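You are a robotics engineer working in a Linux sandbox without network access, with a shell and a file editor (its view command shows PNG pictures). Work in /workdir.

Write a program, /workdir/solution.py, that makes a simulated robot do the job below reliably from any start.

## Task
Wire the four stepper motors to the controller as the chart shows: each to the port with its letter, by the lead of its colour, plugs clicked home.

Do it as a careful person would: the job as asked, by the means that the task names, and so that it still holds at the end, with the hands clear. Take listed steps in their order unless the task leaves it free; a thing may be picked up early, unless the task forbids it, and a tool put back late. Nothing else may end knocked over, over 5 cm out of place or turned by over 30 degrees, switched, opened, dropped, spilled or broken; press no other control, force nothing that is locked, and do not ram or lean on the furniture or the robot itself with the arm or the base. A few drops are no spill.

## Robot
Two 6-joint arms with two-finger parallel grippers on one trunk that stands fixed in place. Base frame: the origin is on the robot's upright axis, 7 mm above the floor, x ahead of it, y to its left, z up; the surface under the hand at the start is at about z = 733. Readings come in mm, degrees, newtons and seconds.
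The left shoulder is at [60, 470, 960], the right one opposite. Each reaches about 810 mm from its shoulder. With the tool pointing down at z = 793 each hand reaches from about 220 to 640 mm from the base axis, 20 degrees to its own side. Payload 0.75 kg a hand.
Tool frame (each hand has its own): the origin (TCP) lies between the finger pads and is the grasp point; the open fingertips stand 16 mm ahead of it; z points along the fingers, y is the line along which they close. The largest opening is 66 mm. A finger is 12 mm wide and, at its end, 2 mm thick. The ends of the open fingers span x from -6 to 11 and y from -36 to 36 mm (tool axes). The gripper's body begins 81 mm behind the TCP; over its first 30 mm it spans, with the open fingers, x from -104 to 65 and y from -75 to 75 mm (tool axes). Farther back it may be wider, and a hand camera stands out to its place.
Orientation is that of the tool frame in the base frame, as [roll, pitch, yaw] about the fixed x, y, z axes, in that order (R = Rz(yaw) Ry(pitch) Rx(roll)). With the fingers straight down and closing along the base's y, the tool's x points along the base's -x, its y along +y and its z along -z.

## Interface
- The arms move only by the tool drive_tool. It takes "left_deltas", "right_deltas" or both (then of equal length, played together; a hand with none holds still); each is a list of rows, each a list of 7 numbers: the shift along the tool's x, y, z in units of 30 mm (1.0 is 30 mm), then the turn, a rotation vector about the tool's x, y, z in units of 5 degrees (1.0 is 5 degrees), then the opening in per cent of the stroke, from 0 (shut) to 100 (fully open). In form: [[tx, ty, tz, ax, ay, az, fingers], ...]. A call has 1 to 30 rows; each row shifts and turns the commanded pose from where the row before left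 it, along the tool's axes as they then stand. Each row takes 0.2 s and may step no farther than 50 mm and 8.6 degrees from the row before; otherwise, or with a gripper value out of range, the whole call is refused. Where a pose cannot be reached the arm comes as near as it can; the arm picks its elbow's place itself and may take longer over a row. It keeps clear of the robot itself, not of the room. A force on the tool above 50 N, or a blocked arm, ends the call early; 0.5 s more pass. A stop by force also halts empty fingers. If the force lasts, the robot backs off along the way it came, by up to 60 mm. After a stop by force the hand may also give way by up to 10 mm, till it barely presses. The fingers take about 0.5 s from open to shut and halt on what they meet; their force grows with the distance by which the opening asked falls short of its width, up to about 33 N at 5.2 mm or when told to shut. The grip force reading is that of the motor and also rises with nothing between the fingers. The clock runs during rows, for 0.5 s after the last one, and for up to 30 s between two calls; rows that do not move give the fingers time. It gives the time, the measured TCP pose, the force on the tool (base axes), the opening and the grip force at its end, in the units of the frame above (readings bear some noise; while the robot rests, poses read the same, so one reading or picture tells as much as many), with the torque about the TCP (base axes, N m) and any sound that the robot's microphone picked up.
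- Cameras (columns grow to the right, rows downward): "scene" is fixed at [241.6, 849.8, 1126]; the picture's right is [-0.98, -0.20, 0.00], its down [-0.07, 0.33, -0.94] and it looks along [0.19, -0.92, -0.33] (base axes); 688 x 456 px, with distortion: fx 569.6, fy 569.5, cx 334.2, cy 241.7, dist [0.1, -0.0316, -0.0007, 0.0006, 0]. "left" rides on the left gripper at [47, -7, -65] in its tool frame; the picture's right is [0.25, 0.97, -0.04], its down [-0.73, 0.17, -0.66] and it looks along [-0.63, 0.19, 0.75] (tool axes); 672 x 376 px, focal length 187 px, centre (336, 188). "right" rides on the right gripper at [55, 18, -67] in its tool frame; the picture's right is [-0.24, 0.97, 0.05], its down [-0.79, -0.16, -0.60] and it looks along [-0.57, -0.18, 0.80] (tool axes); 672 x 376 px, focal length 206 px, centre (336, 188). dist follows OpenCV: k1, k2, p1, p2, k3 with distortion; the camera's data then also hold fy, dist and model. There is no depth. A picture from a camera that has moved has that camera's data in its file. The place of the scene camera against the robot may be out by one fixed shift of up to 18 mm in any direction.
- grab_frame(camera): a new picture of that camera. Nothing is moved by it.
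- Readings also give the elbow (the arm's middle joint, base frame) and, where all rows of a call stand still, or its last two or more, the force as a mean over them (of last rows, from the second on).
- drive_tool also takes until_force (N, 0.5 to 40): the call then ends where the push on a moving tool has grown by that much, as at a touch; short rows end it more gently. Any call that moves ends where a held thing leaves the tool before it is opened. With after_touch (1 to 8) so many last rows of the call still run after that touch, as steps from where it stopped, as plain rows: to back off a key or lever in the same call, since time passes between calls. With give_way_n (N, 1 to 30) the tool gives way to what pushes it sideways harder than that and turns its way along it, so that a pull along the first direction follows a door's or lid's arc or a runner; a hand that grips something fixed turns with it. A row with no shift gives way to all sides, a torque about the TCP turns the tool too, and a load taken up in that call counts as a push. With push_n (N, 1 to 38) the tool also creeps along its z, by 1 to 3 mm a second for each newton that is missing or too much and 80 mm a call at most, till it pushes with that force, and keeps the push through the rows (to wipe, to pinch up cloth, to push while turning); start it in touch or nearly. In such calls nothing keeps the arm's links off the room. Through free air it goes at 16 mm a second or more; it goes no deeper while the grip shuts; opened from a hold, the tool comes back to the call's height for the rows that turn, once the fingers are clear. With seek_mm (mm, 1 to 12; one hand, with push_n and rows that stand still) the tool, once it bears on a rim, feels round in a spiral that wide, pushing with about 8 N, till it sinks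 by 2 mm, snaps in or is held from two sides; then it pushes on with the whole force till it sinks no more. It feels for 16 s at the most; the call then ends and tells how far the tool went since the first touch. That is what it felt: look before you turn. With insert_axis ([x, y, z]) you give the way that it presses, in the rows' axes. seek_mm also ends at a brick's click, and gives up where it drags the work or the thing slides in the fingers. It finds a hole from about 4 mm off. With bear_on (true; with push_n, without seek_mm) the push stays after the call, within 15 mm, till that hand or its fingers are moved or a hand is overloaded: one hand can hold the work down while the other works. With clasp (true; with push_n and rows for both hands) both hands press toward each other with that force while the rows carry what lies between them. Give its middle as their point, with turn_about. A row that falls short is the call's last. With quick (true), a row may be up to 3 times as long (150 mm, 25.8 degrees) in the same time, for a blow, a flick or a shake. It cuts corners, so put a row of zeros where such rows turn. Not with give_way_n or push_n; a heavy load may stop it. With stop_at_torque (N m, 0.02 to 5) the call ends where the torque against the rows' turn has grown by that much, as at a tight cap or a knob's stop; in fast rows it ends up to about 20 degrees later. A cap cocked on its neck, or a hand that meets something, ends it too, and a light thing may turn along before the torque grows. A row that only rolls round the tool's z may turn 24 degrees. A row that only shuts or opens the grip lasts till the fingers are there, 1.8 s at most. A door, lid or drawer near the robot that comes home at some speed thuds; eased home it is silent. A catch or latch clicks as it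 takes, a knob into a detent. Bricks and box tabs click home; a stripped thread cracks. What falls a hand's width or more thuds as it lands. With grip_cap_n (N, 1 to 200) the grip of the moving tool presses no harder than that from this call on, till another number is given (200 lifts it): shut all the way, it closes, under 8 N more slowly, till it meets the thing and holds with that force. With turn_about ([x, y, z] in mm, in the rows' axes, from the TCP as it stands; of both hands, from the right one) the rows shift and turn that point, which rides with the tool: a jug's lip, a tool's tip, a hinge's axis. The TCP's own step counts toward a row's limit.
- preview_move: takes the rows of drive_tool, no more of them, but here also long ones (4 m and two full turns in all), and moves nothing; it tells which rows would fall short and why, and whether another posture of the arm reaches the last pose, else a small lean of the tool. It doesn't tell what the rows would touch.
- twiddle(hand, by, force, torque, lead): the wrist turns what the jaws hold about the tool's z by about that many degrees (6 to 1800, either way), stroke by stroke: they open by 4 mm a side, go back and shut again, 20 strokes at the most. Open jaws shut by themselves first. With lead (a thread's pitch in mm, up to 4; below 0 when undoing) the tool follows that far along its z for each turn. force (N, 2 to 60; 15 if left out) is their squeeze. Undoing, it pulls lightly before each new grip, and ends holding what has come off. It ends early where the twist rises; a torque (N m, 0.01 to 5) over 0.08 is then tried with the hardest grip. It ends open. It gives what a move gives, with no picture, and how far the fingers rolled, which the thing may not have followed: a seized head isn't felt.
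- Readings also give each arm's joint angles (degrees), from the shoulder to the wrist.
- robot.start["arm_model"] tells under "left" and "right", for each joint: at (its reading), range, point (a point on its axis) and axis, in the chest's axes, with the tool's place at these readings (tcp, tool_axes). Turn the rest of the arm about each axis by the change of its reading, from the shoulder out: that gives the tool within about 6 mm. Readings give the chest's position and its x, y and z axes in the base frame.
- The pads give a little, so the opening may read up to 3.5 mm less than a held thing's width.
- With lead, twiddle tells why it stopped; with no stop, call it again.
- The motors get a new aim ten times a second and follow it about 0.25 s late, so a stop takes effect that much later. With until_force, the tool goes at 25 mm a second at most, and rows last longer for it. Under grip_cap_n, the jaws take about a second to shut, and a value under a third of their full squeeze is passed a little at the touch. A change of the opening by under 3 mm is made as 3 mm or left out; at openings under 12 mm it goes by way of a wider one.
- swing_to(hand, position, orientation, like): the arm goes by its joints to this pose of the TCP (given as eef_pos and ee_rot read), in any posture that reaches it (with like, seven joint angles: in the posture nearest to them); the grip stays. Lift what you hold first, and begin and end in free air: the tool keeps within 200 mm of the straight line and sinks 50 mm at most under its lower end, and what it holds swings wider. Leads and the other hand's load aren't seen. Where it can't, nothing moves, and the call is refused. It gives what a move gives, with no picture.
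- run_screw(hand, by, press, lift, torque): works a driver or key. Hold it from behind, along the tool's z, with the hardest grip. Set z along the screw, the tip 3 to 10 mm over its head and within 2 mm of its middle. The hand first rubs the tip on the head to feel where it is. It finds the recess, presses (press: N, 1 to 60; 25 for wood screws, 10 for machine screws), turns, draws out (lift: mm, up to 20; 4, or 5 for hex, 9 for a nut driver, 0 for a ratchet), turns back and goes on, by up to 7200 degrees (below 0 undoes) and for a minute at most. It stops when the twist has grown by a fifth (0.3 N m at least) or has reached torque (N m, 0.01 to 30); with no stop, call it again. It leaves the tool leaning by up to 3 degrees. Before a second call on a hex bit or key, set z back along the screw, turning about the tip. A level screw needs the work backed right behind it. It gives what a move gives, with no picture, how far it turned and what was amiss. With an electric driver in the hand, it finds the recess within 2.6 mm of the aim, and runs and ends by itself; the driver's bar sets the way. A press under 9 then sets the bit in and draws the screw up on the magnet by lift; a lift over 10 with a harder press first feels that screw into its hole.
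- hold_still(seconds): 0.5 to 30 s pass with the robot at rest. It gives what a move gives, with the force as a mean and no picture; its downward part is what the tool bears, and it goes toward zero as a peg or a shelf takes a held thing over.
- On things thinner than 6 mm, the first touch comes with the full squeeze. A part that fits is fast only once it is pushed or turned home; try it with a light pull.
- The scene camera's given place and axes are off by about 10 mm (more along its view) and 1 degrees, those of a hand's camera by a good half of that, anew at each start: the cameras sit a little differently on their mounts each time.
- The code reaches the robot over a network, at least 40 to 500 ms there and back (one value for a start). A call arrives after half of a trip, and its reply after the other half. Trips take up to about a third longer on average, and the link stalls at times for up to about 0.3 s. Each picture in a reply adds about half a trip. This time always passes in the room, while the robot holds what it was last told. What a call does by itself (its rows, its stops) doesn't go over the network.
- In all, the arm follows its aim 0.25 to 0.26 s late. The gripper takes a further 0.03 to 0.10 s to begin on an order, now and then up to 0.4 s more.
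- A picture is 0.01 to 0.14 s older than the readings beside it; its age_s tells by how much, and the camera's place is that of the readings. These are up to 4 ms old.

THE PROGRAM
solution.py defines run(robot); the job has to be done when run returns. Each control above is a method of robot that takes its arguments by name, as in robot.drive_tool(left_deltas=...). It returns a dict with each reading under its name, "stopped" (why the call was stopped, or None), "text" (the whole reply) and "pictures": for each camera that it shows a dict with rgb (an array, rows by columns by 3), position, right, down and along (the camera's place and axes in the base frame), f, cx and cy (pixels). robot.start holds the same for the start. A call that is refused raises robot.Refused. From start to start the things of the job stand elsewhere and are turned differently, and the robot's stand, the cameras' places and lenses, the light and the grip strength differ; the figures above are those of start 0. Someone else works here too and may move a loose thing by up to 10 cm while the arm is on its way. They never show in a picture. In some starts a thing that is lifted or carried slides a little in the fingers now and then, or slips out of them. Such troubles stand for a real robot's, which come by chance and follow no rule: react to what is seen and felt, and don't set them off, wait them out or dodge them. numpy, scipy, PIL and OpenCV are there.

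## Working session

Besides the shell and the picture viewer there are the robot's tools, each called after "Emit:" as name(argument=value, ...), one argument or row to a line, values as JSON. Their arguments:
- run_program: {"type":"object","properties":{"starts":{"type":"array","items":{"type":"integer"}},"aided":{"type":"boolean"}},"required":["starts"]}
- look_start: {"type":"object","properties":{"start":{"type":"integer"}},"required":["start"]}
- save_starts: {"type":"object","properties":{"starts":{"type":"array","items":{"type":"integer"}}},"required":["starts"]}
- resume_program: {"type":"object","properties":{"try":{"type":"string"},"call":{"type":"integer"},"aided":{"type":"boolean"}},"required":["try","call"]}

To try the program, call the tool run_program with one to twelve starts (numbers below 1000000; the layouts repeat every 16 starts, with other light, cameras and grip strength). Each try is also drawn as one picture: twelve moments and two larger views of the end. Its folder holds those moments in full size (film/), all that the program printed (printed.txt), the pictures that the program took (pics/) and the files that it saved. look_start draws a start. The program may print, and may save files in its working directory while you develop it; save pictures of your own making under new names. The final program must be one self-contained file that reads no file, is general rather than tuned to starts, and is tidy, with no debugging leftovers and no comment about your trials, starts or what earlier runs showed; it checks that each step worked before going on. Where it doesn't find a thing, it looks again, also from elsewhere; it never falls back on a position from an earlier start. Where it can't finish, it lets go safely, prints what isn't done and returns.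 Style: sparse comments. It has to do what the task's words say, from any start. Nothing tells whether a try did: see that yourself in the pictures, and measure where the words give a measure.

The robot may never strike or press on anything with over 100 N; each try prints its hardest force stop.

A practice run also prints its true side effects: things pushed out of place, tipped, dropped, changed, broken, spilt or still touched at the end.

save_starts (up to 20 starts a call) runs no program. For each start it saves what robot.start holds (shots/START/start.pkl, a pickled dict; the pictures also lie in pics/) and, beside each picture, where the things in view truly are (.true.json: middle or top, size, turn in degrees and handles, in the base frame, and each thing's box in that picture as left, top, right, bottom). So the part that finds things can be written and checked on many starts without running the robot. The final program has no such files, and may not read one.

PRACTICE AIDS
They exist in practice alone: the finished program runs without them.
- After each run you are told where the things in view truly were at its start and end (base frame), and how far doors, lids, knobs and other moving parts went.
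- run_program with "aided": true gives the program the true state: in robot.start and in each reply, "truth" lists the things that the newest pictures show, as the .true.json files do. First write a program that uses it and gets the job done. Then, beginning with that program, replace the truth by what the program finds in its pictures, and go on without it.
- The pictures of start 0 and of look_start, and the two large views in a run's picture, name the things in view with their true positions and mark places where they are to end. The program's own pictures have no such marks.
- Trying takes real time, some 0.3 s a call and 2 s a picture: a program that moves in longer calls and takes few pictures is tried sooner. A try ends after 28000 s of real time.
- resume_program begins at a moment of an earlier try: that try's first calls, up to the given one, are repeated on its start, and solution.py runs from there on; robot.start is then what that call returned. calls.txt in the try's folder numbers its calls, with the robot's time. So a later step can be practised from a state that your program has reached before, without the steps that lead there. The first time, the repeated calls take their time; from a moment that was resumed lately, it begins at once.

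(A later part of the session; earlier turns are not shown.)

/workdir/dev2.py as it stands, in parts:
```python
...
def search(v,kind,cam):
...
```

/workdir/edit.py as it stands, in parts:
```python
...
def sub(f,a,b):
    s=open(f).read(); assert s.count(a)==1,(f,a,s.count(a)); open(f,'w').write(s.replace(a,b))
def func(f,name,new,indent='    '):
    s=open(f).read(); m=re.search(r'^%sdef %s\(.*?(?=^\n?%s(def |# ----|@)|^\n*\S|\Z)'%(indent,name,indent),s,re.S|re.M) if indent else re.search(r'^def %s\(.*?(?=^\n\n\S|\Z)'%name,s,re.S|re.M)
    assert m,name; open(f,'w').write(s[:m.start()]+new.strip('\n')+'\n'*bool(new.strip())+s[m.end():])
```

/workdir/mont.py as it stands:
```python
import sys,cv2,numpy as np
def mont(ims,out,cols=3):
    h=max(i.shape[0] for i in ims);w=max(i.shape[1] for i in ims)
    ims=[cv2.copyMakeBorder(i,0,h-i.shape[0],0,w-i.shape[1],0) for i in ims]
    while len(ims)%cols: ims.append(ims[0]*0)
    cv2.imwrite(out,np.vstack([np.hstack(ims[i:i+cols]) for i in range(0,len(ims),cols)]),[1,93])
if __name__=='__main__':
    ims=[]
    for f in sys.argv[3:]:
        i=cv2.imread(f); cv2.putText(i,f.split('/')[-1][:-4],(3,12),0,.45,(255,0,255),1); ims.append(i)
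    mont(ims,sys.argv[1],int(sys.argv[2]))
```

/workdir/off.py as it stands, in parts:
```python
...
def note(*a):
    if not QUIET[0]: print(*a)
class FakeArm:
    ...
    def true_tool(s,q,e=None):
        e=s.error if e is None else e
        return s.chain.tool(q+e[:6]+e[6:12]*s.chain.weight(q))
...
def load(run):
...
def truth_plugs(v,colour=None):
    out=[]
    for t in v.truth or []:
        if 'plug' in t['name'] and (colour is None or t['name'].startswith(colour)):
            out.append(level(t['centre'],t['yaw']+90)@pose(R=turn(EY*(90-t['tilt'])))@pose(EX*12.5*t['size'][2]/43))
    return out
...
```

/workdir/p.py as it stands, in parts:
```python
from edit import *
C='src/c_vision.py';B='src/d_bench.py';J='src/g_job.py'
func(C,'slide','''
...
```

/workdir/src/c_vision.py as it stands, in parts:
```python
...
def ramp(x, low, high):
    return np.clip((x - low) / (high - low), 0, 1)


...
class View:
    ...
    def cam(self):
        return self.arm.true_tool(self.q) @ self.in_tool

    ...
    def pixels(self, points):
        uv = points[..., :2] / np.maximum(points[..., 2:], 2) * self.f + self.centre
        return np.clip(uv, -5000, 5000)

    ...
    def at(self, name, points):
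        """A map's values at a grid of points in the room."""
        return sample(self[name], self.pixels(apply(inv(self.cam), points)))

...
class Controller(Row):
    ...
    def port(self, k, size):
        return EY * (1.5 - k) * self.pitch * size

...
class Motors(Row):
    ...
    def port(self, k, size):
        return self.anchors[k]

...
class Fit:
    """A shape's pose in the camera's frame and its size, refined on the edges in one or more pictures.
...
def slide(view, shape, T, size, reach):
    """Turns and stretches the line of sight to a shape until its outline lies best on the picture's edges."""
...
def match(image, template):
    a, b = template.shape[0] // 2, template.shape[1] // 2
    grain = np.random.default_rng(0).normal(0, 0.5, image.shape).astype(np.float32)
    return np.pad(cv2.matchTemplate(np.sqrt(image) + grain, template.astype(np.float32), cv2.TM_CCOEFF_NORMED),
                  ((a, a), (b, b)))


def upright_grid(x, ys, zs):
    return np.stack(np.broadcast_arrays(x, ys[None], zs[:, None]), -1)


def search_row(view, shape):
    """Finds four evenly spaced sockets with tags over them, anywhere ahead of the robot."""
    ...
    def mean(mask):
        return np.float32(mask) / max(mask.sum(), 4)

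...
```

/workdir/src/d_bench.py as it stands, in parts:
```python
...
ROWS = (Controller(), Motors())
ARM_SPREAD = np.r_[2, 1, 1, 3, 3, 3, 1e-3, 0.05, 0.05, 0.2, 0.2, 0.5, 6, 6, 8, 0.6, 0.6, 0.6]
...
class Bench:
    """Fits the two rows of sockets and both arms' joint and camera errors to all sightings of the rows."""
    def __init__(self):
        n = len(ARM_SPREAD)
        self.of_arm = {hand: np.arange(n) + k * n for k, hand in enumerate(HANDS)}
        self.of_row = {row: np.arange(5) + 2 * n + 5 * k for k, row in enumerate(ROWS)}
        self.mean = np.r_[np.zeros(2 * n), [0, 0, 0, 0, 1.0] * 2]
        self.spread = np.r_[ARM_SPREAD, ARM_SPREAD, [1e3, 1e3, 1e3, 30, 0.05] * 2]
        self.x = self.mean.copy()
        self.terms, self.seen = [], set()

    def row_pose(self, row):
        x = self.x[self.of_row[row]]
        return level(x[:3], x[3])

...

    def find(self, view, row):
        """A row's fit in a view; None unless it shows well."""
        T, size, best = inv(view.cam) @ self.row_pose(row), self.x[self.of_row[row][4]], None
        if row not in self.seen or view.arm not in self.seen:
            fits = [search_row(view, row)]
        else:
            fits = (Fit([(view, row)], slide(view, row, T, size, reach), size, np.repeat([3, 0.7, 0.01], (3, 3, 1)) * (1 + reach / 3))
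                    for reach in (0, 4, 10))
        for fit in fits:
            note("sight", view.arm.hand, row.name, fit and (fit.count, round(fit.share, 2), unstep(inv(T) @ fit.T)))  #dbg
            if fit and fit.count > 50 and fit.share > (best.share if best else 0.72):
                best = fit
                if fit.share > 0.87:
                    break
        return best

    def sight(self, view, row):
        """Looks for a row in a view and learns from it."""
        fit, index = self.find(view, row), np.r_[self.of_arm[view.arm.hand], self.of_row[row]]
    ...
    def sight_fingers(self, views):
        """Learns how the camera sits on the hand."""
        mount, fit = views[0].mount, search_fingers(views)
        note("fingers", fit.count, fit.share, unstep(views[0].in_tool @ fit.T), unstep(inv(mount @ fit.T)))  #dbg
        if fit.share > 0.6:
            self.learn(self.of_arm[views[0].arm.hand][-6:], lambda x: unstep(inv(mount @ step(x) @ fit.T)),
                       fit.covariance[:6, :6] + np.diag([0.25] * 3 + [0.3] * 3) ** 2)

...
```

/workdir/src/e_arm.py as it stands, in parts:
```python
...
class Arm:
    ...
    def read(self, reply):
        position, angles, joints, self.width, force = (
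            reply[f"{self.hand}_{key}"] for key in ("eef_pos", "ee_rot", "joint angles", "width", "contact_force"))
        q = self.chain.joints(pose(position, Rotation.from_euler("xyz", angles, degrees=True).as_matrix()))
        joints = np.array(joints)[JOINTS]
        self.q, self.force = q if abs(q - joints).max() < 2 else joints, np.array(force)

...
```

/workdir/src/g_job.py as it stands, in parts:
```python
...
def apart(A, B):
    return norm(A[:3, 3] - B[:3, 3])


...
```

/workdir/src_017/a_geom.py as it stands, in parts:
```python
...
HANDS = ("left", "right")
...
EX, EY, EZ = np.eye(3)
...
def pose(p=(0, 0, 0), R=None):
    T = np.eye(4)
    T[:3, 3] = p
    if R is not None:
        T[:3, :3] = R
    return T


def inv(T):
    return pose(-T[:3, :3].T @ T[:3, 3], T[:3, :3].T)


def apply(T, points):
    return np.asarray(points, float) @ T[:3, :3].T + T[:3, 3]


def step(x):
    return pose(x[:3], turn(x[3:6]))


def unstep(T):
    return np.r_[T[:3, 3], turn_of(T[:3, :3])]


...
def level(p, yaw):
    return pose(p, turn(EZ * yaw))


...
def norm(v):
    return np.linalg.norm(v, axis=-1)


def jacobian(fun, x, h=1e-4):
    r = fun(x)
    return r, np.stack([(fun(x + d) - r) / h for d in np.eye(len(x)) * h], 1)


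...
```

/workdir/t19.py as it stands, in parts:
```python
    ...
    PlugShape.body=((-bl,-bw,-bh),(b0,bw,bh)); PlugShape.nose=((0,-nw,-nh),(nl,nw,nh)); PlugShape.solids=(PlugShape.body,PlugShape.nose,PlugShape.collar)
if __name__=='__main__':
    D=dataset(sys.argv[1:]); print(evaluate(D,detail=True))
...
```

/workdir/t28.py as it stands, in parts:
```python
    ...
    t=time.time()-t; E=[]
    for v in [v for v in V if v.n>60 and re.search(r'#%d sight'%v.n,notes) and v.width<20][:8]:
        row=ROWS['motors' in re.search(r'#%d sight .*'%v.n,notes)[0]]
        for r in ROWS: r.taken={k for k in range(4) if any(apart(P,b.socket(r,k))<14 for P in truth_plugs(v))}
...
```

```bash
cd /workdir && cat > t29.py <<'E'
from off import *
pert=float(sys.argv[1]); rng=np.random.default_rng(int(sys.argv[2]))
for run in sys.argv[3:]:
    b,V=load(run); notes=open(run+'/notes.txt').read(); ns=[int(x) for x in re.findall(r'#(\d+) fingers \d',notes)]
    xs=b.x.copy()
    for r in ROWS: r.taken=set()
    for h,n in zip(('right','left'),ns):
      W=[v for v in V if v.arm.hand==h and v.n<=n]
      v=W[0]; b.x=xs.copy(); true=v.cam; Ts=[inv(true)@b.row_pose(r) for r in ROWS]; b.x=b.mean.copy(); q0,m0=v.q,v.mount
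      out=[]
      for k in range(4):
        p=pert*(k>0)
        v.q=q0+rng.normal(size=6)*ARM_SPREAD[:6]*p*.8; v.mount=m0@step(rng.normal(size=6)*ARM_SPREAD[-6:]*p*.8); v.maps.pop('clear',None)
        res=[]
        for r,T in zip(ROWS,Ts):
            f=search_row(v,r); ok=f is not None and f.count>50 and f.share>.72
            res.append(ok)
            if not ok or norm(unstep(inv(T)@f.T)[:3])>15: print('   ',run[5:],h,k,r.name,'apparent',unstep(v.cam@T), f and (f.count,round(f.share,2),unstep(inv(T)@f.T)))
        out.append(sum(res))
      print(run[5:],h,out)
E
time python3 t29.py 1 0 runs/020* runs/018* 2>&1 | cut -c1-230
```

```text
020_start10 right [2, 2, 2, 2]
    020_start13 right 0 controller apparent [575.56 111.6  779.2    0.42  -1.77  -6.28] (113, 1.0, array([ 11.9 ,  15.48, -12.21,   0.08,  -0.34,   0.14]))
    020_start13 right 1 controller apparent [573.6   93.63 770.68  -0.85  -1.82  -6.42] (113, 1.0, array([ 13.17,  17.26, -13.53,   0.09,  -0.33,   0.15]))
    020_start13 right 2 controller apparent [537.98 140.54 777.37   1.24  -2.02  -1.79] (113, 1.0, array([ 10.3 ,  13.24, -10.54,   0.06,  -0.35,   0.11]))
    020_start13 right 3 controller apparent [587.98  89.85 768.52   4.61   2.21 -11.97] None
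    020_start13 right 3 motors apparent [ 528.62 -183.5   748.58    4.61    2.21  -12.01] None
020_start13 right [2, 2, 2, 0]
    020_start13 left 2 motors apparent [ 519.7  -158.93  775.61    1.4    -1.49   -7.75] (108, 0.71, array([-2.15,  2.57,  1.83,  0.66,  0.04,  0.51]))
020_start13 left [2, 2, 1, 2]
020_start14 right [2, 2, 2, 2]
020_start14 left [2, 2, 2, 2]
    020_start15 right 0 controller apparent [571.98  83.8  762.79   1.45   3.08 -11.24] (87, 1.0, array([ 17.69,  21.97, -20.59,   0.08,  -0.25,   0.15]))
    020_start15 right 0 motors apparent [ 516.68 -191.85  757.09    1.45    3.08  -11.24] None
    020_start15 right 1 controller apparent [535.24 107.42 762.4    3.28   5.55  -9.76] (87, 1.0, array([ 17.17,  21.25, -20.01,   0.07,  -0.27,   0.13]))
    020_start15 right 1 motors apparent [ 486.58 -169.2   748.65    3.28    5.55   -9.76] None
    020_start15 right 2 controller apparent [541.71  94.68 747.49   1.03   5.44  -7.32] (87, 1.0, array([ 16.83,  20.78, -19.62,   0.07,  -0.28,   0.13]))
    020_start15 right 3 controller apparent [573.96  75.03 790.08   2.99   3.73 -13.34] None
    020_start15 right 3 motors apparent [ 508.37 -198.13  777.6     2.99    3.73  -13.34] None
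020_start15 right [1, 1, 2, 0]
    020_start15 left 0 controller apparent [557.9  103.11 778.97  -1.14  -0.74  -7.27] (151, 1.0, array([ 15.47,  -0.13, -14.32,   0.17,  -0.32,   0.07]))
    020_start15 left 0 motors apparent [ 521.96 -175.74  784.2    -1.14   -0.74   -7.27] (87, 0.52, array([-7.61,  9.78,  7.68,  1.7 , -0.72,  1.55]))
    020_start15 left 1 controller apparent [563.3   64.09 806.91   2.84  -6.22 -15.24] (151, 1.0, array([ 15.59,  -0.12, -14.43,   0.17,  -0.31,   0.07]))
    020_start15 left 1 motors apparent [ 490.02 -206.8   789.01    2.84   -6.22  -15.24] None
    020_start15 left 2 controller apparent [534.75  85.75 769.03  -1.06   1.02 -10.61] (151, 1.0, array([ 15.5 ,  -0.13, -14.35,   0.17,  -0.33,   0.07]))
    020_start15 left 2 motors apparent [ 482.69 -190.53  774.55   -1.06    1.02  -10.61] None
    020_start15 left 3 controller apparent [557.11  88.04 779.98  -0.21  -1.12  -9.63] (151, 1.0, array([ 15.69,  -0.12, -14.53,   0.17,  -0.32,   0.07]))
    020_start15 left 3 motors apparent [ 509.74 -189.14  780.41   -0.21   -1.12   -9.63] None
020_start15 left [1, 1, 1, 1]
020_start16 right [2, 2, 2, 2]
020_start16 left [2, 2, 2, 2]
    020_start18 right 0 controller apparent [529.69  88.84 781.51  -0.83  -1.77  -1.13] (121, 1.0, array([  8.93,  13.18, -10.15,   0.12,  -0.25,   0.16]))
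    020_start18 right 1 controller apparent [517.26  96.38 768.88  -1.83  -2.27  -0.03] (121, 1.0, array([ 8.74, 12.89, -9.92,  0.12, -0.25,  0.16]))
    020_start18 right 2 controller apparent [517.55  91.21 742.23  -3.39   1.43   0.8 ] (121, 1.0, array([  9.07,  13.37, -10.3 ,   0.12,  -0.26,   0.16]))
    020_start18 right 3 controller apparent [534.9  113.16 825.75   5.82  -3.8   -1.21] (121, 1.0, array([ 7.23, 10.69, -8.15,  0.1 , -0.26,  0.14]))
020_start18 right [2, 2, 2, 2]
    020_start18 left 3 motors apparent [ 506.   -230.78  753.54    2.76   -1.81   -7.95] (68, 0.55, array([ 90.91, 266.45, -93.17,  -2.5 ,  -6.21,  -2.31]))
020_start18 left [2, 2, 2, 1]
    020_start22 right 0 controller apparent [563.43  96.91 762.01   0.74  -2.18  -4.89] (76, 1.0, array([ 11.73,  14.73, -13.41,  -0.08,  -0.19,  -0.07]))
    020_start22 right 1 controller apparent [570.09  69.9  736.87  -3.99  -2.57  -5.55] (76, 1.0, array([ 13.15,  16.69, -15.14,  -0.02,  -0.17,  -0.02]))
    020_start22 right 2 controller apparent [548.41 102.18 755.2   -1.85  -1.58  -2.36] (76, 1.0, array([ 11.28,  14.11, -12.87,  -0.08,  -0.2 ,  -0.07]))
    020_start22 right 3 controller apparent [574.14  65.33 740.77  -1.63  -2.01  -7.45] (76, 1.0, array([ 13.08,  16.58, -15.05,  -0.02,  -0.17,  -0.02]))
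020_start22 right [2, 2, 2, 2]
    020_start22 left 0 controller apparent [550.62  86.82 758.03  -6.15   1.07   0.46] (135, 1.0, array([ 10.75,  -1.33, -10.58,  -0.18,   0.03,   0.01]))
    020_start22 left 0 motors apparent [ 552.08 -192.14  790.27   -6.15    1.07    0.45] None
    020_start22 left 1 controller apparent [562.72  92.27 768.24  -3.18   0.82  -0.19] (135, 1.0, array([ 10.78,  -1.32, -10.61,  -0.2 ,   0.01,  -0.01]))
    020_start22 left 1 motors apparent [ 560.81 -187.98  786.     -3.18    0.82   -0.2 ] None
    020_start22 left 2 controller apparent [548.04 114.51 760.8  -10.44   3.23   7.69] None
    020_start22 left 2 motors apparent [ 585.79 -158.89  812.65  -10.44    3.23    7.68] None
    020_start22 left 3 controller apparent [536.89  43.86 739.49  -6.18   3.28  -6.43] (135, 1.0, array([ 10.8 ,  -1.33, -10.62,  -0.18,   0.01,   0.01]))
    020_start22 left 3 motors apparent [ 505.39 -233.2   772.74   -6.18    3.28   -6.44] None
020_start22 left [1, 1, 0, 1]
    020_start24 right 0 controller apparent [548.96 196.84 763.81  -2.12  -1.91  -0.11] (106, 1.0, array([ 10.28,  18.66, -11.07,   0.05,  -0.11,   0.07]))
    020_start24 right 1 controller apparent [500.52 223.11 755.36  -2.05   0.22   4.07] (106, 1.0, array([ 8.04, 14.39, -8.64,  0.01, -0.13,  0.03]))
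    020_start24 right 2 controller apparent [573.12 178.7  763.19  -2.83  -4.18  -2.28] (106, 1.0, array([ 10.5 ,  19.08, -11.31,   0.05,  -0.1 ,   0.07]))
    020_start24 right 3 controller apparent [535.34 197.52 756.33  -2.46  -2.27   1.76] (106, 1.0, array([  9.54,  17.25, -10.27,   0.03,  -0.1 ,   0.06]))
020_start24 right [2, 2, 2, 2]
020_start24 left [2, 2, 2, 2]
    018_start11 right 0 controller apparent [527.83 276.29 774.17   1.35   0.49   8.75] None
    018_start11 right 1 controller apparent [507.38 299.24 787.31   1.65   1.15  12.43] None
    018_start11 right 2 controller apparent [545.61 269.09 774.37  -0.84  -2.06   8.78] None
    018_start11 right 3 controller apparent [519.92 281.87 742.34   3.3    3.65   8.07] None
018_start11 right [1, 1, 1, 1]
    018_start11 left 1 controller apparent [540.08 292.03 767.78  -2.47   3.87  11.57] None
018_start11 left [2, 1, 2, 2]
018_start5 right [2, 2, 2, 2]
018_start5 left [2, 2, 2, 2]
    018_start6 right 0 controller apparent [559.55  81.14 764.74  -0.14  -1.9   -5.37] (95, 1.0, array([ 11.15,  14.13, -12.57,   0.  ,  -0.23,  -0.02]))
    018_start6 right 1 controller apparent [558.98  99.97 763.06  -0.84  -2.31  -2.18] (95, 1.0, array([ 10.32,  13.02, -11.61,  -0.02,  -0.24,  -0.04]))
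    018_start6 right 2 controller apparent [566.58  74.53 763.76  -0.66  -2.39  -6.21] (95, 1.0, array([ 11.14,  14.12, -12.58,  -0.  ,  -0.21,  -0.02]))
    018_start6 right 3 controller apparent [582.29  69.39 770.44   1.28  -0.35  -6.54] (95, 1.0, array([ 10.12,  12.76, -11.38,  -0.02,  -0.24,  -0.03]))
018_start6 right [2, 2, 2, 2]
    018_start6 left 0 controller apparent [547.91  87.7  757.9   -5.95   1.24   0.06] (90, 1.0, array([ 10.66,  -1.17, -11.22,  -0.12,  -0.2 ,  -0.01]))
    018_start6 left 1 controller apparent [561.94 105.33 756.2   -5.48   1.12   2.71] (90, 1.0, array([ 10.8 ,  -1.18, -11.37,  -0.14,  -0.21,  -0.02]))
    018_start6 left 2 controller apparent [559.37  87.03 780.52  -4.    -0.59  -1.68] (90, 1.0, array([ 10.55,  -1.17, -11.11,  -0.12,  -0.18,  -0.01]))
    018_start6 left 3 controller apparent [555.8  108.84 768.64  -4.4   -0.51   2.82] (90, 1.0, array([ 10.86,  -1.19, -11.44,  -0.14,  -0.19,  -0.02]))
018_start6 left [2, 2, 2, 2]
    018_start7 right 0 controller apparent [538.4  155.7  810.02   3.28  -2.09   3.97] (150, 1.0, array([ 8.51, 12.14, -6.65,  0.16, -0.14,  0.04]))
    018_start7 right 1 controller apparent [575.69 144.35 824.61   6.17  -3.07   0.18] (150, 1.0, array([ 9.3 , 13.25, -7.36,  0.17, -0.13,  0.05]))
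    018_start7 right 2 controller apparent [551.4  152.   804.3    2.53  -3.37   3.27] (150, 1.0, array([ 8.71, 12.42, -6.83,  0.16, -0.13,  0.04]))
    018_start7 right 3 controller apparent [557.89 125.71 826.37   2.85  -4.75  -0.73] (150, 1.0, array([ 8.82, 12.57, -6.93,  0.16, -0.13,  0.05]))
018_start7 right [2, 2, 2, 2]
    018_start7 left 0 controller apparent [564.71 150.89 765.82   2.76   0.12   4.34] (124, 1.0, array([ 11.71,   0.31, -10.63,  -0.1 ,  -0.34,  -0.06]))
    018_start7 left 1 controller apparent [553.78 156.71 769.39   1.18   1.2    4.42] (124, 1.0, array([ 11.57,   0.31, -10.49,  -0.1 ,  -0.35,  -0.06]))
    018_start7 left 2 controller apparent [554.35 125.3  763.09  -0.8    1.24   2.69] (124, 1.0, array([ 11.63,   0.31, -10.55,  -0.09,  -0.34,  -0.05]))
    018_start7 left 3 controller apparent [532.99 161.47 723.8    0.82   5.34   7.04] (124, 1.0, array([ 11.39,   0.31, -10.32,  -0.1 ,  -0.37,  -0.06]))
018_start7 left [2, 2, 2, 2]
    018_start8 right 0 controller apparent [552.97 192.23 765.96  -2.38  -2.5   -0.17] (107, 1.0, array([ 10.15,  18.48, -10.67,   0.1 ,  -0.18,   0.16]))
    018_start8 right 1 controller apparent [569.22 184.09 763.5    0.79  -0.78  -3.07] (107, 1.0, array([ 9.41, 17.11, -9.88,  0.09, -0.19,  0.15]))
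    018_start8 right 2 controller apparent [540.75 207.39 776.32   0.6   -0.9   -1.16] (107, 1.0, array([  9.57,  17.4 , -10.05,   0.1 ,  -0.2 ,   0.15]))
    018_start8 right 3 controller apparent [590.56 180.47 776.78  -2.03  -3.37  -4.06] (107, 1.0, array([ 12.55,  22.94, -13.19,   0.13,  -0.16,   0.19]))
018_start8 right [2, 2, 2, 2]
    018_start8 left 3 controller apparent [541.38 148.47 762.95   5.01  -1.65 -13.18] None
    018_start8 left 3 motors apparent [ 477.22 -123.06  738.74    5.01   -1.65  -13.19] None
018_start8 left [2, 2, 2, 0]
018_start9 right [2, 2, 2, 2]
018_start9 left [2, 2, 2, 2]
real	0m59.812s
user	0m58.588s
sys	0m1.141s
```

```bash
cd /workdir && python3 - <<'E'
from off import *
for run in sorted(glob.glob('runs/020*')+glob.glob('runs/018*')+glob.glob('runs/017*')):
    L=pickle.load(open(run+'/log.pkl','rb')); x=L['views'][-1]['x']
    T={t['name']:t for v in L['views'][:20] for t in v['truth'] or []}
    print(run, x[-10:], [ (k[:10],np.round(t['size'],1).tolist()) for k,t in T.items() if 'controller' in k or 'motor X' in k or k.startswith('red')][:3])
E
```

```text
Traceback (most recent call last):
  File "<stdin>", line 5, in <module>
KeyError: 'size'
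```

```bash
cd /workdir && python3 - <<'E'
from off import *
for run in sorted(glob.glob('runs/020*')+glob.glob('runs/018*')+glob.glob('runs/017*')):
    L=pickle.load(open(run+'/log.pkl','rb')); x=L['views'][-1]['x']
    T={t['name']:t for v in L['views'][:20] for t in v['truth'] or [] if 'size' in t}
    if 'start1' == run[-6:]: print(list(T))
    print(run, x[-10:], [ (k[:10],np.round(t['size'],1).tolist()) for k,t in T.items() if 'controller' in k or 'motor X' in k or k.startswith('red')][:3])
E
```

```text
['green motor plug', 'yellow motor plug', 'blue motor plug', 'red motor plug', 'dusting brush', 'dropper bottle', 'grease pot', 'bed glue stick', 'cleaning caddy']
runs/017_start1 [ 549.37   98.95  776.87   -1.72    0.97  540.47 -180.39  777.43   -1.73    0.97] [('red motor ', [17.0, 14.0, 42.0])]
runs/017_start12 [ 546.6   132.8   764.3    -6.04    0.99  516.87 -145.57  764.42   -6.08    0.99] [('red motor ', [18.0, 14.0, 42.0])]
runs/017_start3 [555.78 242.52 760.09   2.48   0.95 567.19 -37.   760.82   2.46   0.96] [('red motor ', [17.0, 13.0, 41.0])]
runs/017_start4 [546.06 188.61 775.14   0.71   0.96 548.78 -91.37 776.36   0.67   0.96] [('red motor ', [17.0, 13.0, 41.0])]
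runs/018_start11 [547.89 264.78 769.97   6.64   0.98 580.24 -13.22 769.72   6.66   0.98] [('red motor ', [18.0, 14.0, 42.0])]
runs/018_start5 [ 551.14  125.14  770.2     1.43    0.97  557.54 -154.86  771.12    1.41    0.97] [('red motor ', [17.0, 14.0, 42.0])]
runs/018_start6 [ 548.35   86.15  760.66   -4.79    0.94  523.82 -193.33  762.27   -4.84    0.94] [('red motor ', [17.0, 13.0, 41.0])]
runs/018_start7 [ 555.98  121.92  771.84    1.23    0.95  561.07 -158.16  772.91    1.21    0.94] [('red motor ', [17.0, 13.0, 41.0])]
runs/018_start8 [544.42 205.7  757.22  -0.39   0.96 541.77 -74.34 758.19  -0.4    0.95] [('red motor ', [17.0, 13.0, 41.0])]
runs/018_start9 [ 551.69  109.63  775.37   -4.13    0.99  531.37 -169.72  775.55   -4.12    0.99] [('red motor ', [18.0, 14.0, 42.0])]
runs/020_start10 [526.82 239.52 765.58   1.78   0.98 535.03 -40.58 765.9    1.76   0.98] [('red motor ', [18.0, 14.0, 42.0])]
runs/020_start13 [ 559.94  120.9   768.85   -5.24    0.95  533.42 -158.27  770.1    -5.28    0.95] [('red motor ', [17.0, 13.0, 41.0])]
runs/020_start14 [ 548.95  150.24  773.02    0.42    0.97  550.41 -129.98  773.84    0.42    0.97] [('red motor ', [17.0, 14.0, 42.0])]
runs/020_start15 [ 554.39  109.54  772.13   -6.69    0.92  521.32 -169.71  772.01   -6.69    0.93] [('red motor ', [17.0, 13.0, 40.0])]
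runs/020_start16 [537.4  243.62 761.41   4.31   0.98 558.11 -35.74 761.72   4.3    0.98] [('red motor ', [18.0, 14.0, 42.0])]
runs/020_start18 [ 546.04   59.93  778.3    -6.23    0.95  514.68 -218.85  779.47   -6.29    0.95] [('red motor ', [17.0, 13.0, 41.0])]
runs/020_start22 [ 549.45   86.16  760.22   -4.73    0.95  525.15 -193.6   762.38   -4.74    0.94] [('red motor ', [17.0, 13.0, 41.0])]
runs/020_start24 [544.61 206.09 756.4   -0.29   0.96 542.59 -74.02 757.16  -0.28   0.96] [('red motor ', [17.0, 13.0, 41.0])]
```

```bash
cd /workdir && python3 - <<'E'
from edit import *
f='src/c_vision.py'
func(f,'search_row','''
def search_row(view, shape, size):
    """Finds four evenly spaced sockets with tags over them, anywhere ahead of the robot."""
    mm = 1.5
    Y, Z = np.meshgrid(np.arange(-9, 10) * mm, np.arange(-7, 8) * mm)

    def block(w, h):
        return ramp(abs(Y), w + mm / 2, w - mm / 2) * ramp(abs(Z), h + mm / 2, h - mm / 2)

    rows, face = [], upright_grid(0, np.arange(480, -450, -mm), np.arange(880, 680, -mm))
    ports = np.array([shape.port(k, size) for k in range(4)])
    for x, yaw in itertools.product(range(440, 700, 30), (-12, 0, 12)):
        grid = apply(level(EX * x, yaw), face)
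        socket = match(view.at("pale", grid), block(12, 9) - block(7, 4))
        tag = match(view.at("pale", grid + [shape.tag_x, 0, shape.tag_z]), block(12, 9.5) - 0.4 * block(6, 7))
        score = 0.6 * socket + 0.4 * cv2.dilate(tag, np.ones((3, 5)))
        peaks = np.argwhere((score == cv2.dilate(score, np.ones((11, 11)))) & (score > 0.35))
        peaks = sorted(sorted(peaks, key=lambda p: -score[tuple(p)])[:9], key=lambda p: p[1])
        for four in itertools.combinations(peaks, 4):
            r, c = np.array(four).T
            gaps = np.diff(four, axis=0) * mm
            rise, run = gaps.mean(0) / norm(ports[0] - ports[1])
            bend = norm(gaps[0] - 2 * gaps[1] + gaps[2]) + abs(gaps[0, 0] - gaps[2, 0])
            if abs(run - 1) < 0.15 and abs(rise) < 0.3 and bend < 8:
                rows.append((score[r, c].mean() - 0.01 * bend, grid[r, c]))
    fits = []
    for _, points in sorted(rows, key=lambda row: -row[0])[:5]:
        uv, T, x = view.pixels(apply(inv(view.cam), points)), inv(view.cam) @ pose(points.mean(0)), np.zeros(6)
        for _ in range(6):
            r, J = jacobian(lambda x: np.r_[(view.pixels(apply(T @ step(x), ports)) - uv).ravel(), x[3:] / 8], x)
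            x = x - np.linalg.lstsq(J, r, rcond=None)[0]
        fits.append(Fit([(view, shape)], T @ step(x), size, [30] * 3 + [6] * 3 + [0.04], (5, 4, 3, 2, 1.5)))
    return max(fits, key=lambda fit: fit.share, default=None)
''',indent='')
f='src/d_bench.py'
sub(f,'[0, 0, 0, 0, 1.0] * 2','[0, 0, 0, 0, 0.96] * 2')
func(f,'find','''
    def find(self, view, row):
        """A row's fit in a view; None unless it shows well."""
        T, size, best = inv(view.cam) @ self.row_pose(row), self.x[self.of_row[row][4]], None
        spread = np.repeat([3, 0.7, 0.01], (3, 3, 1))
        if self.seen >= {row, view.arm}:
            fits = (Fit([(view, row)], slide(view, row, T, size, reach), size, spread * (1 + reach / 3))
                    for reach in (0, 4, 10))
        else:
            fits = [search_row(view, row, size)]
        for fit in fits:
            note("sight", view.arm.hand, row.name, fit and (fit.count, round(fit.share, 2), unstep(inv(T) @ fit.T)))  #dbg
            if fit and fit.count > 50 and fit.share > (best.share if best else 0.72):
                best = fit
                if fit.share > 0.87:
                    break
        return best
''')
sub('t29.py','search_row(v,r)','search_row(v,r,.96)')
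sub('t29.py','>15:','>30:')
E
time python3 t29.py 1 0 runs/020* runs/018* 2>&1 | cut -c1-230
```

```text
020_start10 right [2, 2, 2, 2]
020_start13 right [2, 2, 2, 2]
020_start13 left [2, 2, 2, 2]
020_start14 right [2, 2, 2, 2]
020_start14 left [2, 2, 2, 2]
020_start15 right [2, 2, 2, 2]
    020_start15 left 1 motors apparent [ 490.02 -206.8   789.01    2.84   -6.22  -15.24] None
020_start15 left [2, 1, 2, 2]
020_start16 right [2, 2, 2, 2]
020_start16 left [2, 2, 2, 2]
020_start18 right [2, 2, 2, 2]
020_start18 left [2, 2, 2, 2]
020_start22 right [2, 2, 2, 2]
    020_start22 left 0 motors apparent [ 552.08 -192.14  790.27   -6.15    1.07    0.45] None
    020_start22 left 1 motors apparent [ 560.81 -187.98  786.     -3.18    0.82   -0.2 ] None
    020_start22 left 2 motors apparent [ 585.79 -158.89  812.65  -10.44    3.23    7.68] None
    020_start22 left 3 motors apparent [ 505.39 -233.2   772.74   -6.18    3.28   -6.44] None
020_start22 left [1, 1, 1, 1]
020_start24 right [2, 2, 2, 2]
020_start24 left [2, 2, 2, 2]
    018_start11 right 0 controller apparent [527.83 276.29 774.17   1.35   0.49   8.75] None
    018_start11 right 1 controller apparent [507.38 299.24 787.31   1.65   1.15  12.43] None
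    018_start11 right 2 controller apparent [545.61 269.09 774.37  -0.84  -2.06   8.78] (115, 0.58, array([ -68.89, -307.24,   59.24,    0.5 ,   -3.84,    0.33]))
    018_start11 right 3 controller apparent [519.92 281.87 742.34   3.3    3.65   8.07] None
018_start11 right [1, 1, 1, 1]
018_start11 left [2, 2, 2, 2]
018_start5 right [2, 2, 2, 2]
018_start5 left [2, 2, 2, 2]
018_start6 right [2, 2, 2, 2]
018_start6 left [2, 2, 2, 2]
018_start7 right [2, 2, 2, 2]
018_start7 left [2, 2, 2, 2]
018_start8 right [2, 2, 2, 2]
018_start8 left [2, 2, 2, 2]
018_start9 right [2, 2, 2, 2]
018_start9 left [2, 2, 2, 2]
real	2m7.132s
user	2m5.626s
sys	0m1.568s
```

```bash
cd /workdir && cat > t30.py <<'E'
from off import *
def recal(run):
    b,V=load(run); notes=open(run+'/notes.txt').read(); ns=[int(x) for x in re.findall(r'#(\d+) fingers \d',notes)]
    b.x=b.mean.copy()
    for r in ROWS: r.taken=set()
    for h,n in zip(('right','left'),ns):
        W=[v for v in V if v.arm.hand==h and v.n<=n]
        miss=[(v,r) for v in W for r in ROWS if not b.sight(v,r)]
        b.sight_fingers(W)
        for v in W: v.maps.pop('clear',None)
        miss=[(v,r) for v,r in miss if not b.sight(v,r)]
    return b,V,notes
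if __name__=='__main__':
  for run in sys.argv[1:]:
    b,V,notes=recal(run)
    print(run); print(b.x[:18],b.x[18:36],b.x[36:],sep='\n')
    print('chi',[round(float(np.sum((t['whiten']@t['misfit'](b.x[t['index']]))**2))) for t in b.terms])
    for v in [v for v in V if v.n>60 and re.search(r'#%d sight'%v.n,notes)][:14]:
        row=ROWS['motors' in re.search(r'#%d sight .*'%v.n,notes)[0]]
        for r in ROWS: r.taken={k for k in range(4) if any(apart(P,b.socket(r,k))<14 for P in truth_plugs(v))}
        f=b.find(v,row); k=np.argmin([apart(b.socket(row,k),v.arm.true_tool(v.q)) for k in range(4)])
        print(v.n,v.arm.hand,row.name,k,round(v.width),f and (apply(v.cam@f.T,row.port(k,f.size))-b.socket(row,k)[:3,3],f.count,round(f.share,2)),v.q)
E
python3 t30.py runs/020_start18 runs/020_start14
```

```text
runs/020_start18
[  0.51   0.4   -0.09  -0.27  -2.17   0.82   0.    -0.01   0.    -0.35  -0.01  -0.01  -3.26   0.01 -10.76  -0.     0.33  -0.21]
[-1.51 -0.13 -0.04  3.48  0.42  0.44  0.   -0.02  0.02  0.08  0.1  -0.    1.18  0.94  1.06  0.28  0.61 -0.37]
[ 546.31   62.1   775.25   -5.42    0.95  518.62 -216.15  776.53   -5.56    0.95]
chi [3, 3, 3, 4, 9, 2, 3, 7, 2, 3, 3, 1, 3, 4, 4, 13, 3, 7, 7, 8, 1, 3, 3, 2, 1, 2]
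110 left controller 0 16 (array([ 1.95,  1.24, -0.14]), 356, 0.99) [  43.63   41.35   89.17  -43.56   31.38 -108.34]
126 left controller 0 44 (array([ 1.31,  1.25, -0.04]), 203, 1.0) [ 44.59  36.88  92.18 -56.18  31.57 -96.23]
148 right motors 1 16 (array([ 1.07, -0.8 ,  0.37]), 202, 0.97) [ 48.54  37.15 103.93 -74.79  33.09 -65.91]
211 right motors 1 16 (array([ 1.18, -0.62,  0.47]), 194, 0.96) [ 48.7   37.18 104.07 -75.06  33.25 -65.4 ]
263 right motors 1 44 (array([ 0.65, -0.21,  0.11]), 229, 0.97) [ 47.8   31.63 104.07 -66.73  34.02 -76.59]
285 left controller 1 16 (array([ 1.29,  1.02, -0.3 ]), 336, 1.0) [ 48.91  45.04  84.33 -55.87  34.08 -93.84]
302 left controller 1 44 (array([ 0.98,  1.28, -0.1 ]), 191, 1.0) [ 48.47  41.38  83.73 -50.78  36.39 -99.54]
326 right motors 3 16 (array([ 1.71, -0.79,  0.65]), 193, 0.98) [  34.49   27.16  126.94 -109.28   24.6   -40.59]
342 right motors 3 44 (array([ 1.  , -0.51,  0.11]), 216, 0.99) [ 33.89  20.31 126.3  -92.97  23.15 -59.38]
363 right motors 2 16 (array([ 1.49, -0.74,  0.53]), 195, 0.97) [ 42.37  31.58 116.66 -89.99  27.95 -53.9 ]
384 right motors 2 16 (array([ 1.39, -0.45,  0.72]), 197, 0.99) [ 42.08  30.59 117.95 -92.71  27.34 -53.36]
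404 right motors 2 16 (array([ 1.57, -0.58,  0.89]), 187, 0.98) [ 41.49  30.25 118.66 -95.09  25.82 -53.09]
448 right motors 2 16 (array([ 1.31, -0.84,  0.84]), 152, 0.92) [ 40.52  30.96 114.72 -74.39  24.05 -71.23]
491 right motors 2 16 (array([ 1.81, -0.11,  0.91]), 156, 0.91) [ 40.    30.83 114.81 -74.36  23.39 -72.19]
runs/020_start14
[ -0.14   0.16   0.2   -0.68   0.93  -2.28   0.    -0.    -0.01  -0.04  -0.04   0.     0.9   -4.15 -10.12   0.08  -0.03   0.02]
[ 0.52 -0.06 -0.06 -0.01 -0.22 -1.79  0.    0.02 -0.02  0.01 -0.04 -0.    1.01 -1.42 -3.05  0.72 -0.74  0.18]
[ 548.96  150.08  772.88    0.41    0.97  550.36 -130.14  773.7     0.4     0.97]
chi [1, 1, 0, 2, 2, 1, 1, 1, 1, 1, 1, 1, 0, 3, 1, 0, 0, 1, 1, 1, 1, 1, 0, 0, 1, 0, 1]
81 left controller 0 16 (array([ 0.04,  0.06, -0.46]), 333, 1.0) [ 39.35  34.83 107.33 -78.12  23.51 -67.35]
97 left controller 0 44 (array([ 0.1 , -0.34, -0.59]), 203, 1.0) [ 38.89  31.16 106.38 -69.62  24.8  -77.76]
119 right motors 2 16 (array([-0.03, -0.04, -0.2 ]), 304, 0.97) [ 43.8   39.08  98.04 -66.98  28.83 -77.44]
137 right motors 2 44 (array([-0.28,  0.06, -0.04]), 235, 1.0) [ 43.13  35.54  97.35 -60.62  30.15 -85.28]
156 right motors 1 16 (array([-0.26,  0.1 , -0.39]), 232, 0.95) [  45.8    47.33   73.74  -28.74   43.88 -112.65]
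172 right motors 1 44 (array([-0.24,  0.  , -0.36]), 238, 0.97) [ 48.69  42.69  82.95 -51.37  37.8  -92.25]
194 left controller 1 16 (array([-0.09,  0.09, -0.3 ]), 321, 1.0) [ 43.65  38.74  99.7  -71.07  26.64 -72.38]
210 left controller 1 44 (array([-0.11, -0.14, -0.09]), 192, 1.0) [ 43.2   35.06  98.48 -62.09  28.91 -82.83]
231 right motors 3 16 (array([-0.01,  0.12,  0.04]), 239, 0.95) [ 36.74  33.96 109.17 -80.54  22.49 -68.31]
249 right motors 3 44 (array([0.09, 0.12, 0.15]), 190, 0.96) [ 36.28  30.18 108.31 -72.45  23.78 -77.9 ]
269 right motors 0 16 (array([-0.15, -0.14, -0.55]), 135, 0.94) [ 53.66  54.18  66.04 -47.48  44.35 -94.45]
285 right motors 0 44 (array([-0.07,  0.1 , -0.85]), 153, 0.93) [ 53.21  51.89  64.76 -45.    47.07 -98.45]
306 left controller 3 16 (array([-0.17,  0.35,  0.03]), 254, 1.0) [ 51.05  47.18  80.4  -53.31  36.55 -86.56]
322 left controller 3 44 (array([-0.01,  0.3 , -0.11]), 226, 1.0) [ 50.48  44.18  79.88 -50.33  38.47 -91.08]
```

```bash
cd /workdir && cat > t31.py <<'E'
from t30 import *
import off
run=sys.argv[1]
sf=Bench.sight_fingers
Bench.sight_fingers=lambda s,v:None
b,V,notes=recal(run)
print(b.x[:18],b.x[18:36],b.x[36:],sep='\n')
print('chi',[round(float(np.sum((t['whiten']@t['misfit'](b.x[t['index']]))**2))) for t in b.terms])
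for t in b.terms: print(t['index'][0],t['index'][-1],t['misfit'](b.x[t['index']]))
for h in HANDS:
    c=b.arms[h].chain; print(c.shoulder,c.upper,c.fore,c.hand,c.crank,[v.f for v in V if v.arm.hand==h][0])
E
python3 t31.py runs/020_start18; python3 t31.py runs/020_start14 | tail -2; grep -n "fingers\|sight" runs/020_start18/notes.txt | head -50
```

```text
[  0.46   0.7   -0.3   -0.23  -2.11   1.04   0.    -0.02   0.    -0.33   0.06  -0.    -2.62   0.94 -10.92   0.04   0.19   0.08]
[-1.59 -0.14 -0.03  3.39  0.43 -0.14  0.   -0.01  0.01  0.07  0.06 -0.    2.73  1.27  1.44  0.28  0.13  0.05]
[ 546.68   61.27  774.37   -5.44    0.95  518.84 -217.14  775.71   -5.57    0.95]
chi [3, 5, 3, 5, 7, 2, 3, 4, 2, 3, 2, 1, 4, 3, 11, 4, 7, 7, 4, 1, 2, 3, 2]
18 40 [-2.93 -3.18  2.5   0.04  0.43 -0.03 -0.01]
18 45 [-1.01 -0.27 -0.13  0.15  0.18 -0.08  0.  ]
18 40 [ -2.36 -13.07   6.85  -0.04   0.2   -0.17  -0.03]
18 45 [-0.42  0.44 -0.58  0.18  0.01 -0.22  0.  ]
18 45 [ 0.34 -0.05 -0.26 -0.2  -0.19  0.44 -0.  ]
18 40 [-0.17  2.19 -1.23  0.3  -0.1   0.23  0.01]
18 45 [-0.02  0.1  -0.    0.14 -0.43  0.05  0.  ]
18 45 [ 0.52  0.34 -0.13 -0.22 -0.12  0.26  0.  ]
18 45 [-0.03 -0.54  0.31 -0.1  -0.14 -0.02  0.  ]
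18 40 [ 0.78 -0.13 -0.66  0.02  0.16 -0.04  0.  ]
18 45 [-0.2  -0.63  0.33  0.    0.01 -0.17 -0.  ]
18 40 [-0.38 -0.86  0.62 -0.17  0.18  0.07 -0.  ]
18 45 [ 0.56  0.7   0.2  -0.01  0.1   0.03  0.  ]
0 40 [ 0.35  0.05 -1.06  0.12  0.4  -0.15 -0.  ]
0 45 [-1.03  0.31 -0.81  0.17  0.11 -0.3  -0.01]
0 40 [ 0.3  -0.84 -0.67  0.07  0.16  0.4   0.  ]
0 45 [ 1.24 -0.04  0.2   0.04 -0.17  0.2  -0.  ]
0 40 [-0.05 -0.7  -2.31  0.15 -0.44 -0.07  0.01]
0 40 [-1.3   1.31  2.45  0.13 -0.27 -0.36 -0.01]
0 40 [ 0.76  0.39 -0.7  -0.02  0.02  0.02  0.  ]
0 45 [-0.33  0.69  0.78  0.01 -0.27 -0.13 -0.  ]
0 40 [ 0.44 -0.66  0.2   0.08  0.21  0.02 -0.  ]
0 45 [-0.5   0.77  0.96  0.21 -0.05  0.02 -0.  ]
[ 60. 470. 960.] 305.87737739166005 299.9181555024637 199.76411089082046 11.231706056390326 221.4
[  60. -470.  960.] 305.874255209555 299.9149379407435 199.74688983811492 11.238204423776981 222.0
[ 60. 470. 960.] 305.8244758027061 299.9323257003153 199.7517208937135 11.236141164416946 210.1
[  60. -470.  960.] 305.89444257782776 299.933776023975 199.7415079546563 11.23563794482406 188.1
1:  11.0 #4 sight right controller (121, 1.0, array([539.19, 101.69, 771.46,  -0.72,  -2.02,  -0.96]))
2:  11.0 #4 sight right motors (188, 1.0, array([ 516.51, -188.74,  774.37,   -0.12,    0.2 ,   -1.12]))
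3:  14.1 #6 sight right controller (77, 0.55, array([-16.98,  -4.32,  15.04,  -2.6 ,  -7.62,  -0.78]))
4:  14.1 #6 sight right motors (56, 0.32, array([-9.02, -5.36, -3.1 , -1.36,  7.11,  0.52]))
5:  25.1 #9 sight right controller (0, 0.0, array([0., 0., 0., 0., 0., 0.]))
6:  25.1 #9 sight right motors (57, 0.42, array([  3.88, -18.87,  -4.18,  -2.94,  -1.76,  -1.03]))
7:  36.8 #12 sight right controller (38, 0.26, array([ 2.44, -0.93,  0.4 ,  0.47,  0.51, -0.9 ]))
8:  36.8 #12 sight right motors (40, 0.26, array([ 0.85, -1.46, -3.23, -0.27, -0.12,  0.86]))
9:  40.2 #14 sight right controller (19, 0.73, array([ 1.1 ,  0.1 ,  0.36, -0.05, -0.02, -0.01]))
10:  40.2 #14 sight right motors (28, 0.24, array([ 2.61, -2.24, -4.07,  0.08,  0.29,  0.79]))
11:  42.1 #16 sight right controller (0, 0.0, array([0., 0., 0., 0., 0., 0.]))
12:  42.1 #16 sight right motors (36, 0.3, array([-0.17,  0.69, -0.84,  0.09,  0.01, -0.17]))
13:  44.0 #18 sight right controller (55, 0.35, array([-0.39,  0.23,  1.65,  0.34,  0.46, -1.09]))
14:  44.0 #18 sight right motors (30, 0.33, array([ 5.43, -3.14, -7.07, -0.24, -0.1 , -0.28]))
15:  45.6 #20 sight right controller (156, 1.0, array([-2.72, -0.16,  1.16,  0.42, -0.05, -0.12]))
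16:  45.6 #20 sight right motors (207, 0.98, array([-0.88, -2.09, -0.1 ,  0.04,  0.11, -0.16]))
17:  45.6 #20 fingers 296 0.57 [ 2.62 -1.   -0.27  1.78  6.25  0.21]
20:  47.5 #22 sight right motors (167, 0.99, array([ 0.69, -2.21,  0.54, -0.04, -0.01, -0.28]))
24:  65.3 #34 sight left controller (130, 1.0, array([ 35.66,  -3.3 , -12.67,   1.5 ,  -1.39,   1.29]))
25:  65.3 #34 sight left motors (152, 1.0, array([ 2.12,  2.86, -2.92, -0.1 ,  0.18,  0.11]))
26:  68.0 #36 sight left controller (130, 1.0, array([-2.12,  0.78, -0.73,  0.5 , -0.75, -0.7 ]))
27:  68.0 #36 sight left motors (91, 0.98, array([ 0.29, -8.41, -4.37, -0.42,  0.36, -0.64]))
28:  78.8 #39 sight left controller (49, 1.0, array([12.9 , -0.48,  9.06, -1.28, -1.44,  1.28]))
29:  78.8 #39 sight left motors (0, 0.0, array([0., 0., 0., 0., 0., 0.]))
30:  91.0 #42 sight left controller (68, 0.52, array([ 2.95, -0.54, -8.53,  0.05, -0.75,  0.05]))
31:  91.0 #42 sight left motors (12, 0.29, array([ 2.86,  0.98, -0.2 , -0.1 ,  0.21, -0.18]))
32:  94.3 #44 sight left controller (22, 0.35, array([ 1.73, -1.01, -1.18,  0.49, -0.43, -0.35]))
33:  94.3 #44 sight left motors (0, 0.0, array([0., 0., 0., 0., 0., 0.]))
34:  96.4 #46 sight left controller (57, 0.88, array([-1.84, -3.82,  0.06, -0.21,  0.12, -0.09]))
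35:  96.4 #46 sight left motors (0, 0.0, array([0., 0., 0., 0., 0., 0.]))
36:  98.3 #48 sight left controller (143, 1.0, array([ 0.44, -3.11,  0.04, -0.06,  0.05, -0.42]))
37:  98.3 #48 sight left motors (85, 0.97, array([-0.65, -0.31, -1.12, -0.2 ,  0.19, -0.31]))
38: 100.2 #50 sight left controller (148, 1.0, array([-0.26, -0.08,  0.2 , -0.15, -0.23,  0.02]))
39: 100.2 #50 sight left motors (96, 1.0, array([ 0.05, -0.84,  0.15, -0.31,  0.05, -0.13]))
40: 100.2 #50 fingers 200 0.38 [ 6.2  -1.04 -7.85  3.29  7.   -1.44]
43: 101.7 #52 sight left controller (118, 1.0, array([-0.41,  0.46,  0.43, -0.02,  0.05,  0.19]))
108: 187.7 #110 sight left controller (88, 0.24, array([-0.38,  1.77,  0.27,  1.13,  2.09,  1.16]))
131: 208.1 #126 sight left controller (60, 0.29, array([-0.93,  0.9 ,  0.63, -0.11,  1.24,  0.04]))
158: 236.0 #148 sight right motors (87, 0.41, array([ 0.1 , -0.12,  0.81,  0.02, -0.9 , -0.31]))
217: 306.9 #211 sight right motors (94, 0.45, array([ 1.  , -0.53, -0.6 ,  1.38, -0.67,  0.47]))
270: 366.6 #263 sight right motors (185, 0.79, array([ 1.75,  0.25, -0.09, -0.46, -0.59, -0.46]))
297: 394.0 #285 sight left controller (74, 0.22, array([-0.6 , -0.37, -0.57, -2.49,  2.15, -1.48]))
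321: 418.4 #302 sight left controller (52, 0.28, array([-0.09, -0.01, -2.18, -1.92,  3.  , -0.63]))
348: 447.6 #326 sight right motors (62, 0.29, array([ 0.41,  0.48,  0.62,  0.81, -1.22, -0.78]))
371: 466.8 #342 sight right motors (108, 0.5, array([ 1.04,  0.23,  1.4 , -0.02, -0.7 , -0.46]))
396: 492.0 #363 sight right motors (93, 0.44, array([ 0.06,  0.1 ,  1.36,  0.02, -0.76, -0.23]))
422: 524.5 #384 sight right motors (73, 0.35, array([ 0.34,  0.56,  1.23, -0.22, -1.26, -0.47]))
447: 555.6 #404 sight right motors (80, 0.38, array([ 0.37,  0.21,  1.52, -0.03, -2.19, -0.23]))
491: 612.1 #448 sight right motors (63, 0.35, array([-0.55, -0.14,  1.18, -0.26, -0.43, -1.26]))
535: 667.7 #491 sight right motors (61, 0.33, array([-1.01,  0.53,  1.43, -0.17, -0.85, -1.56]))
```

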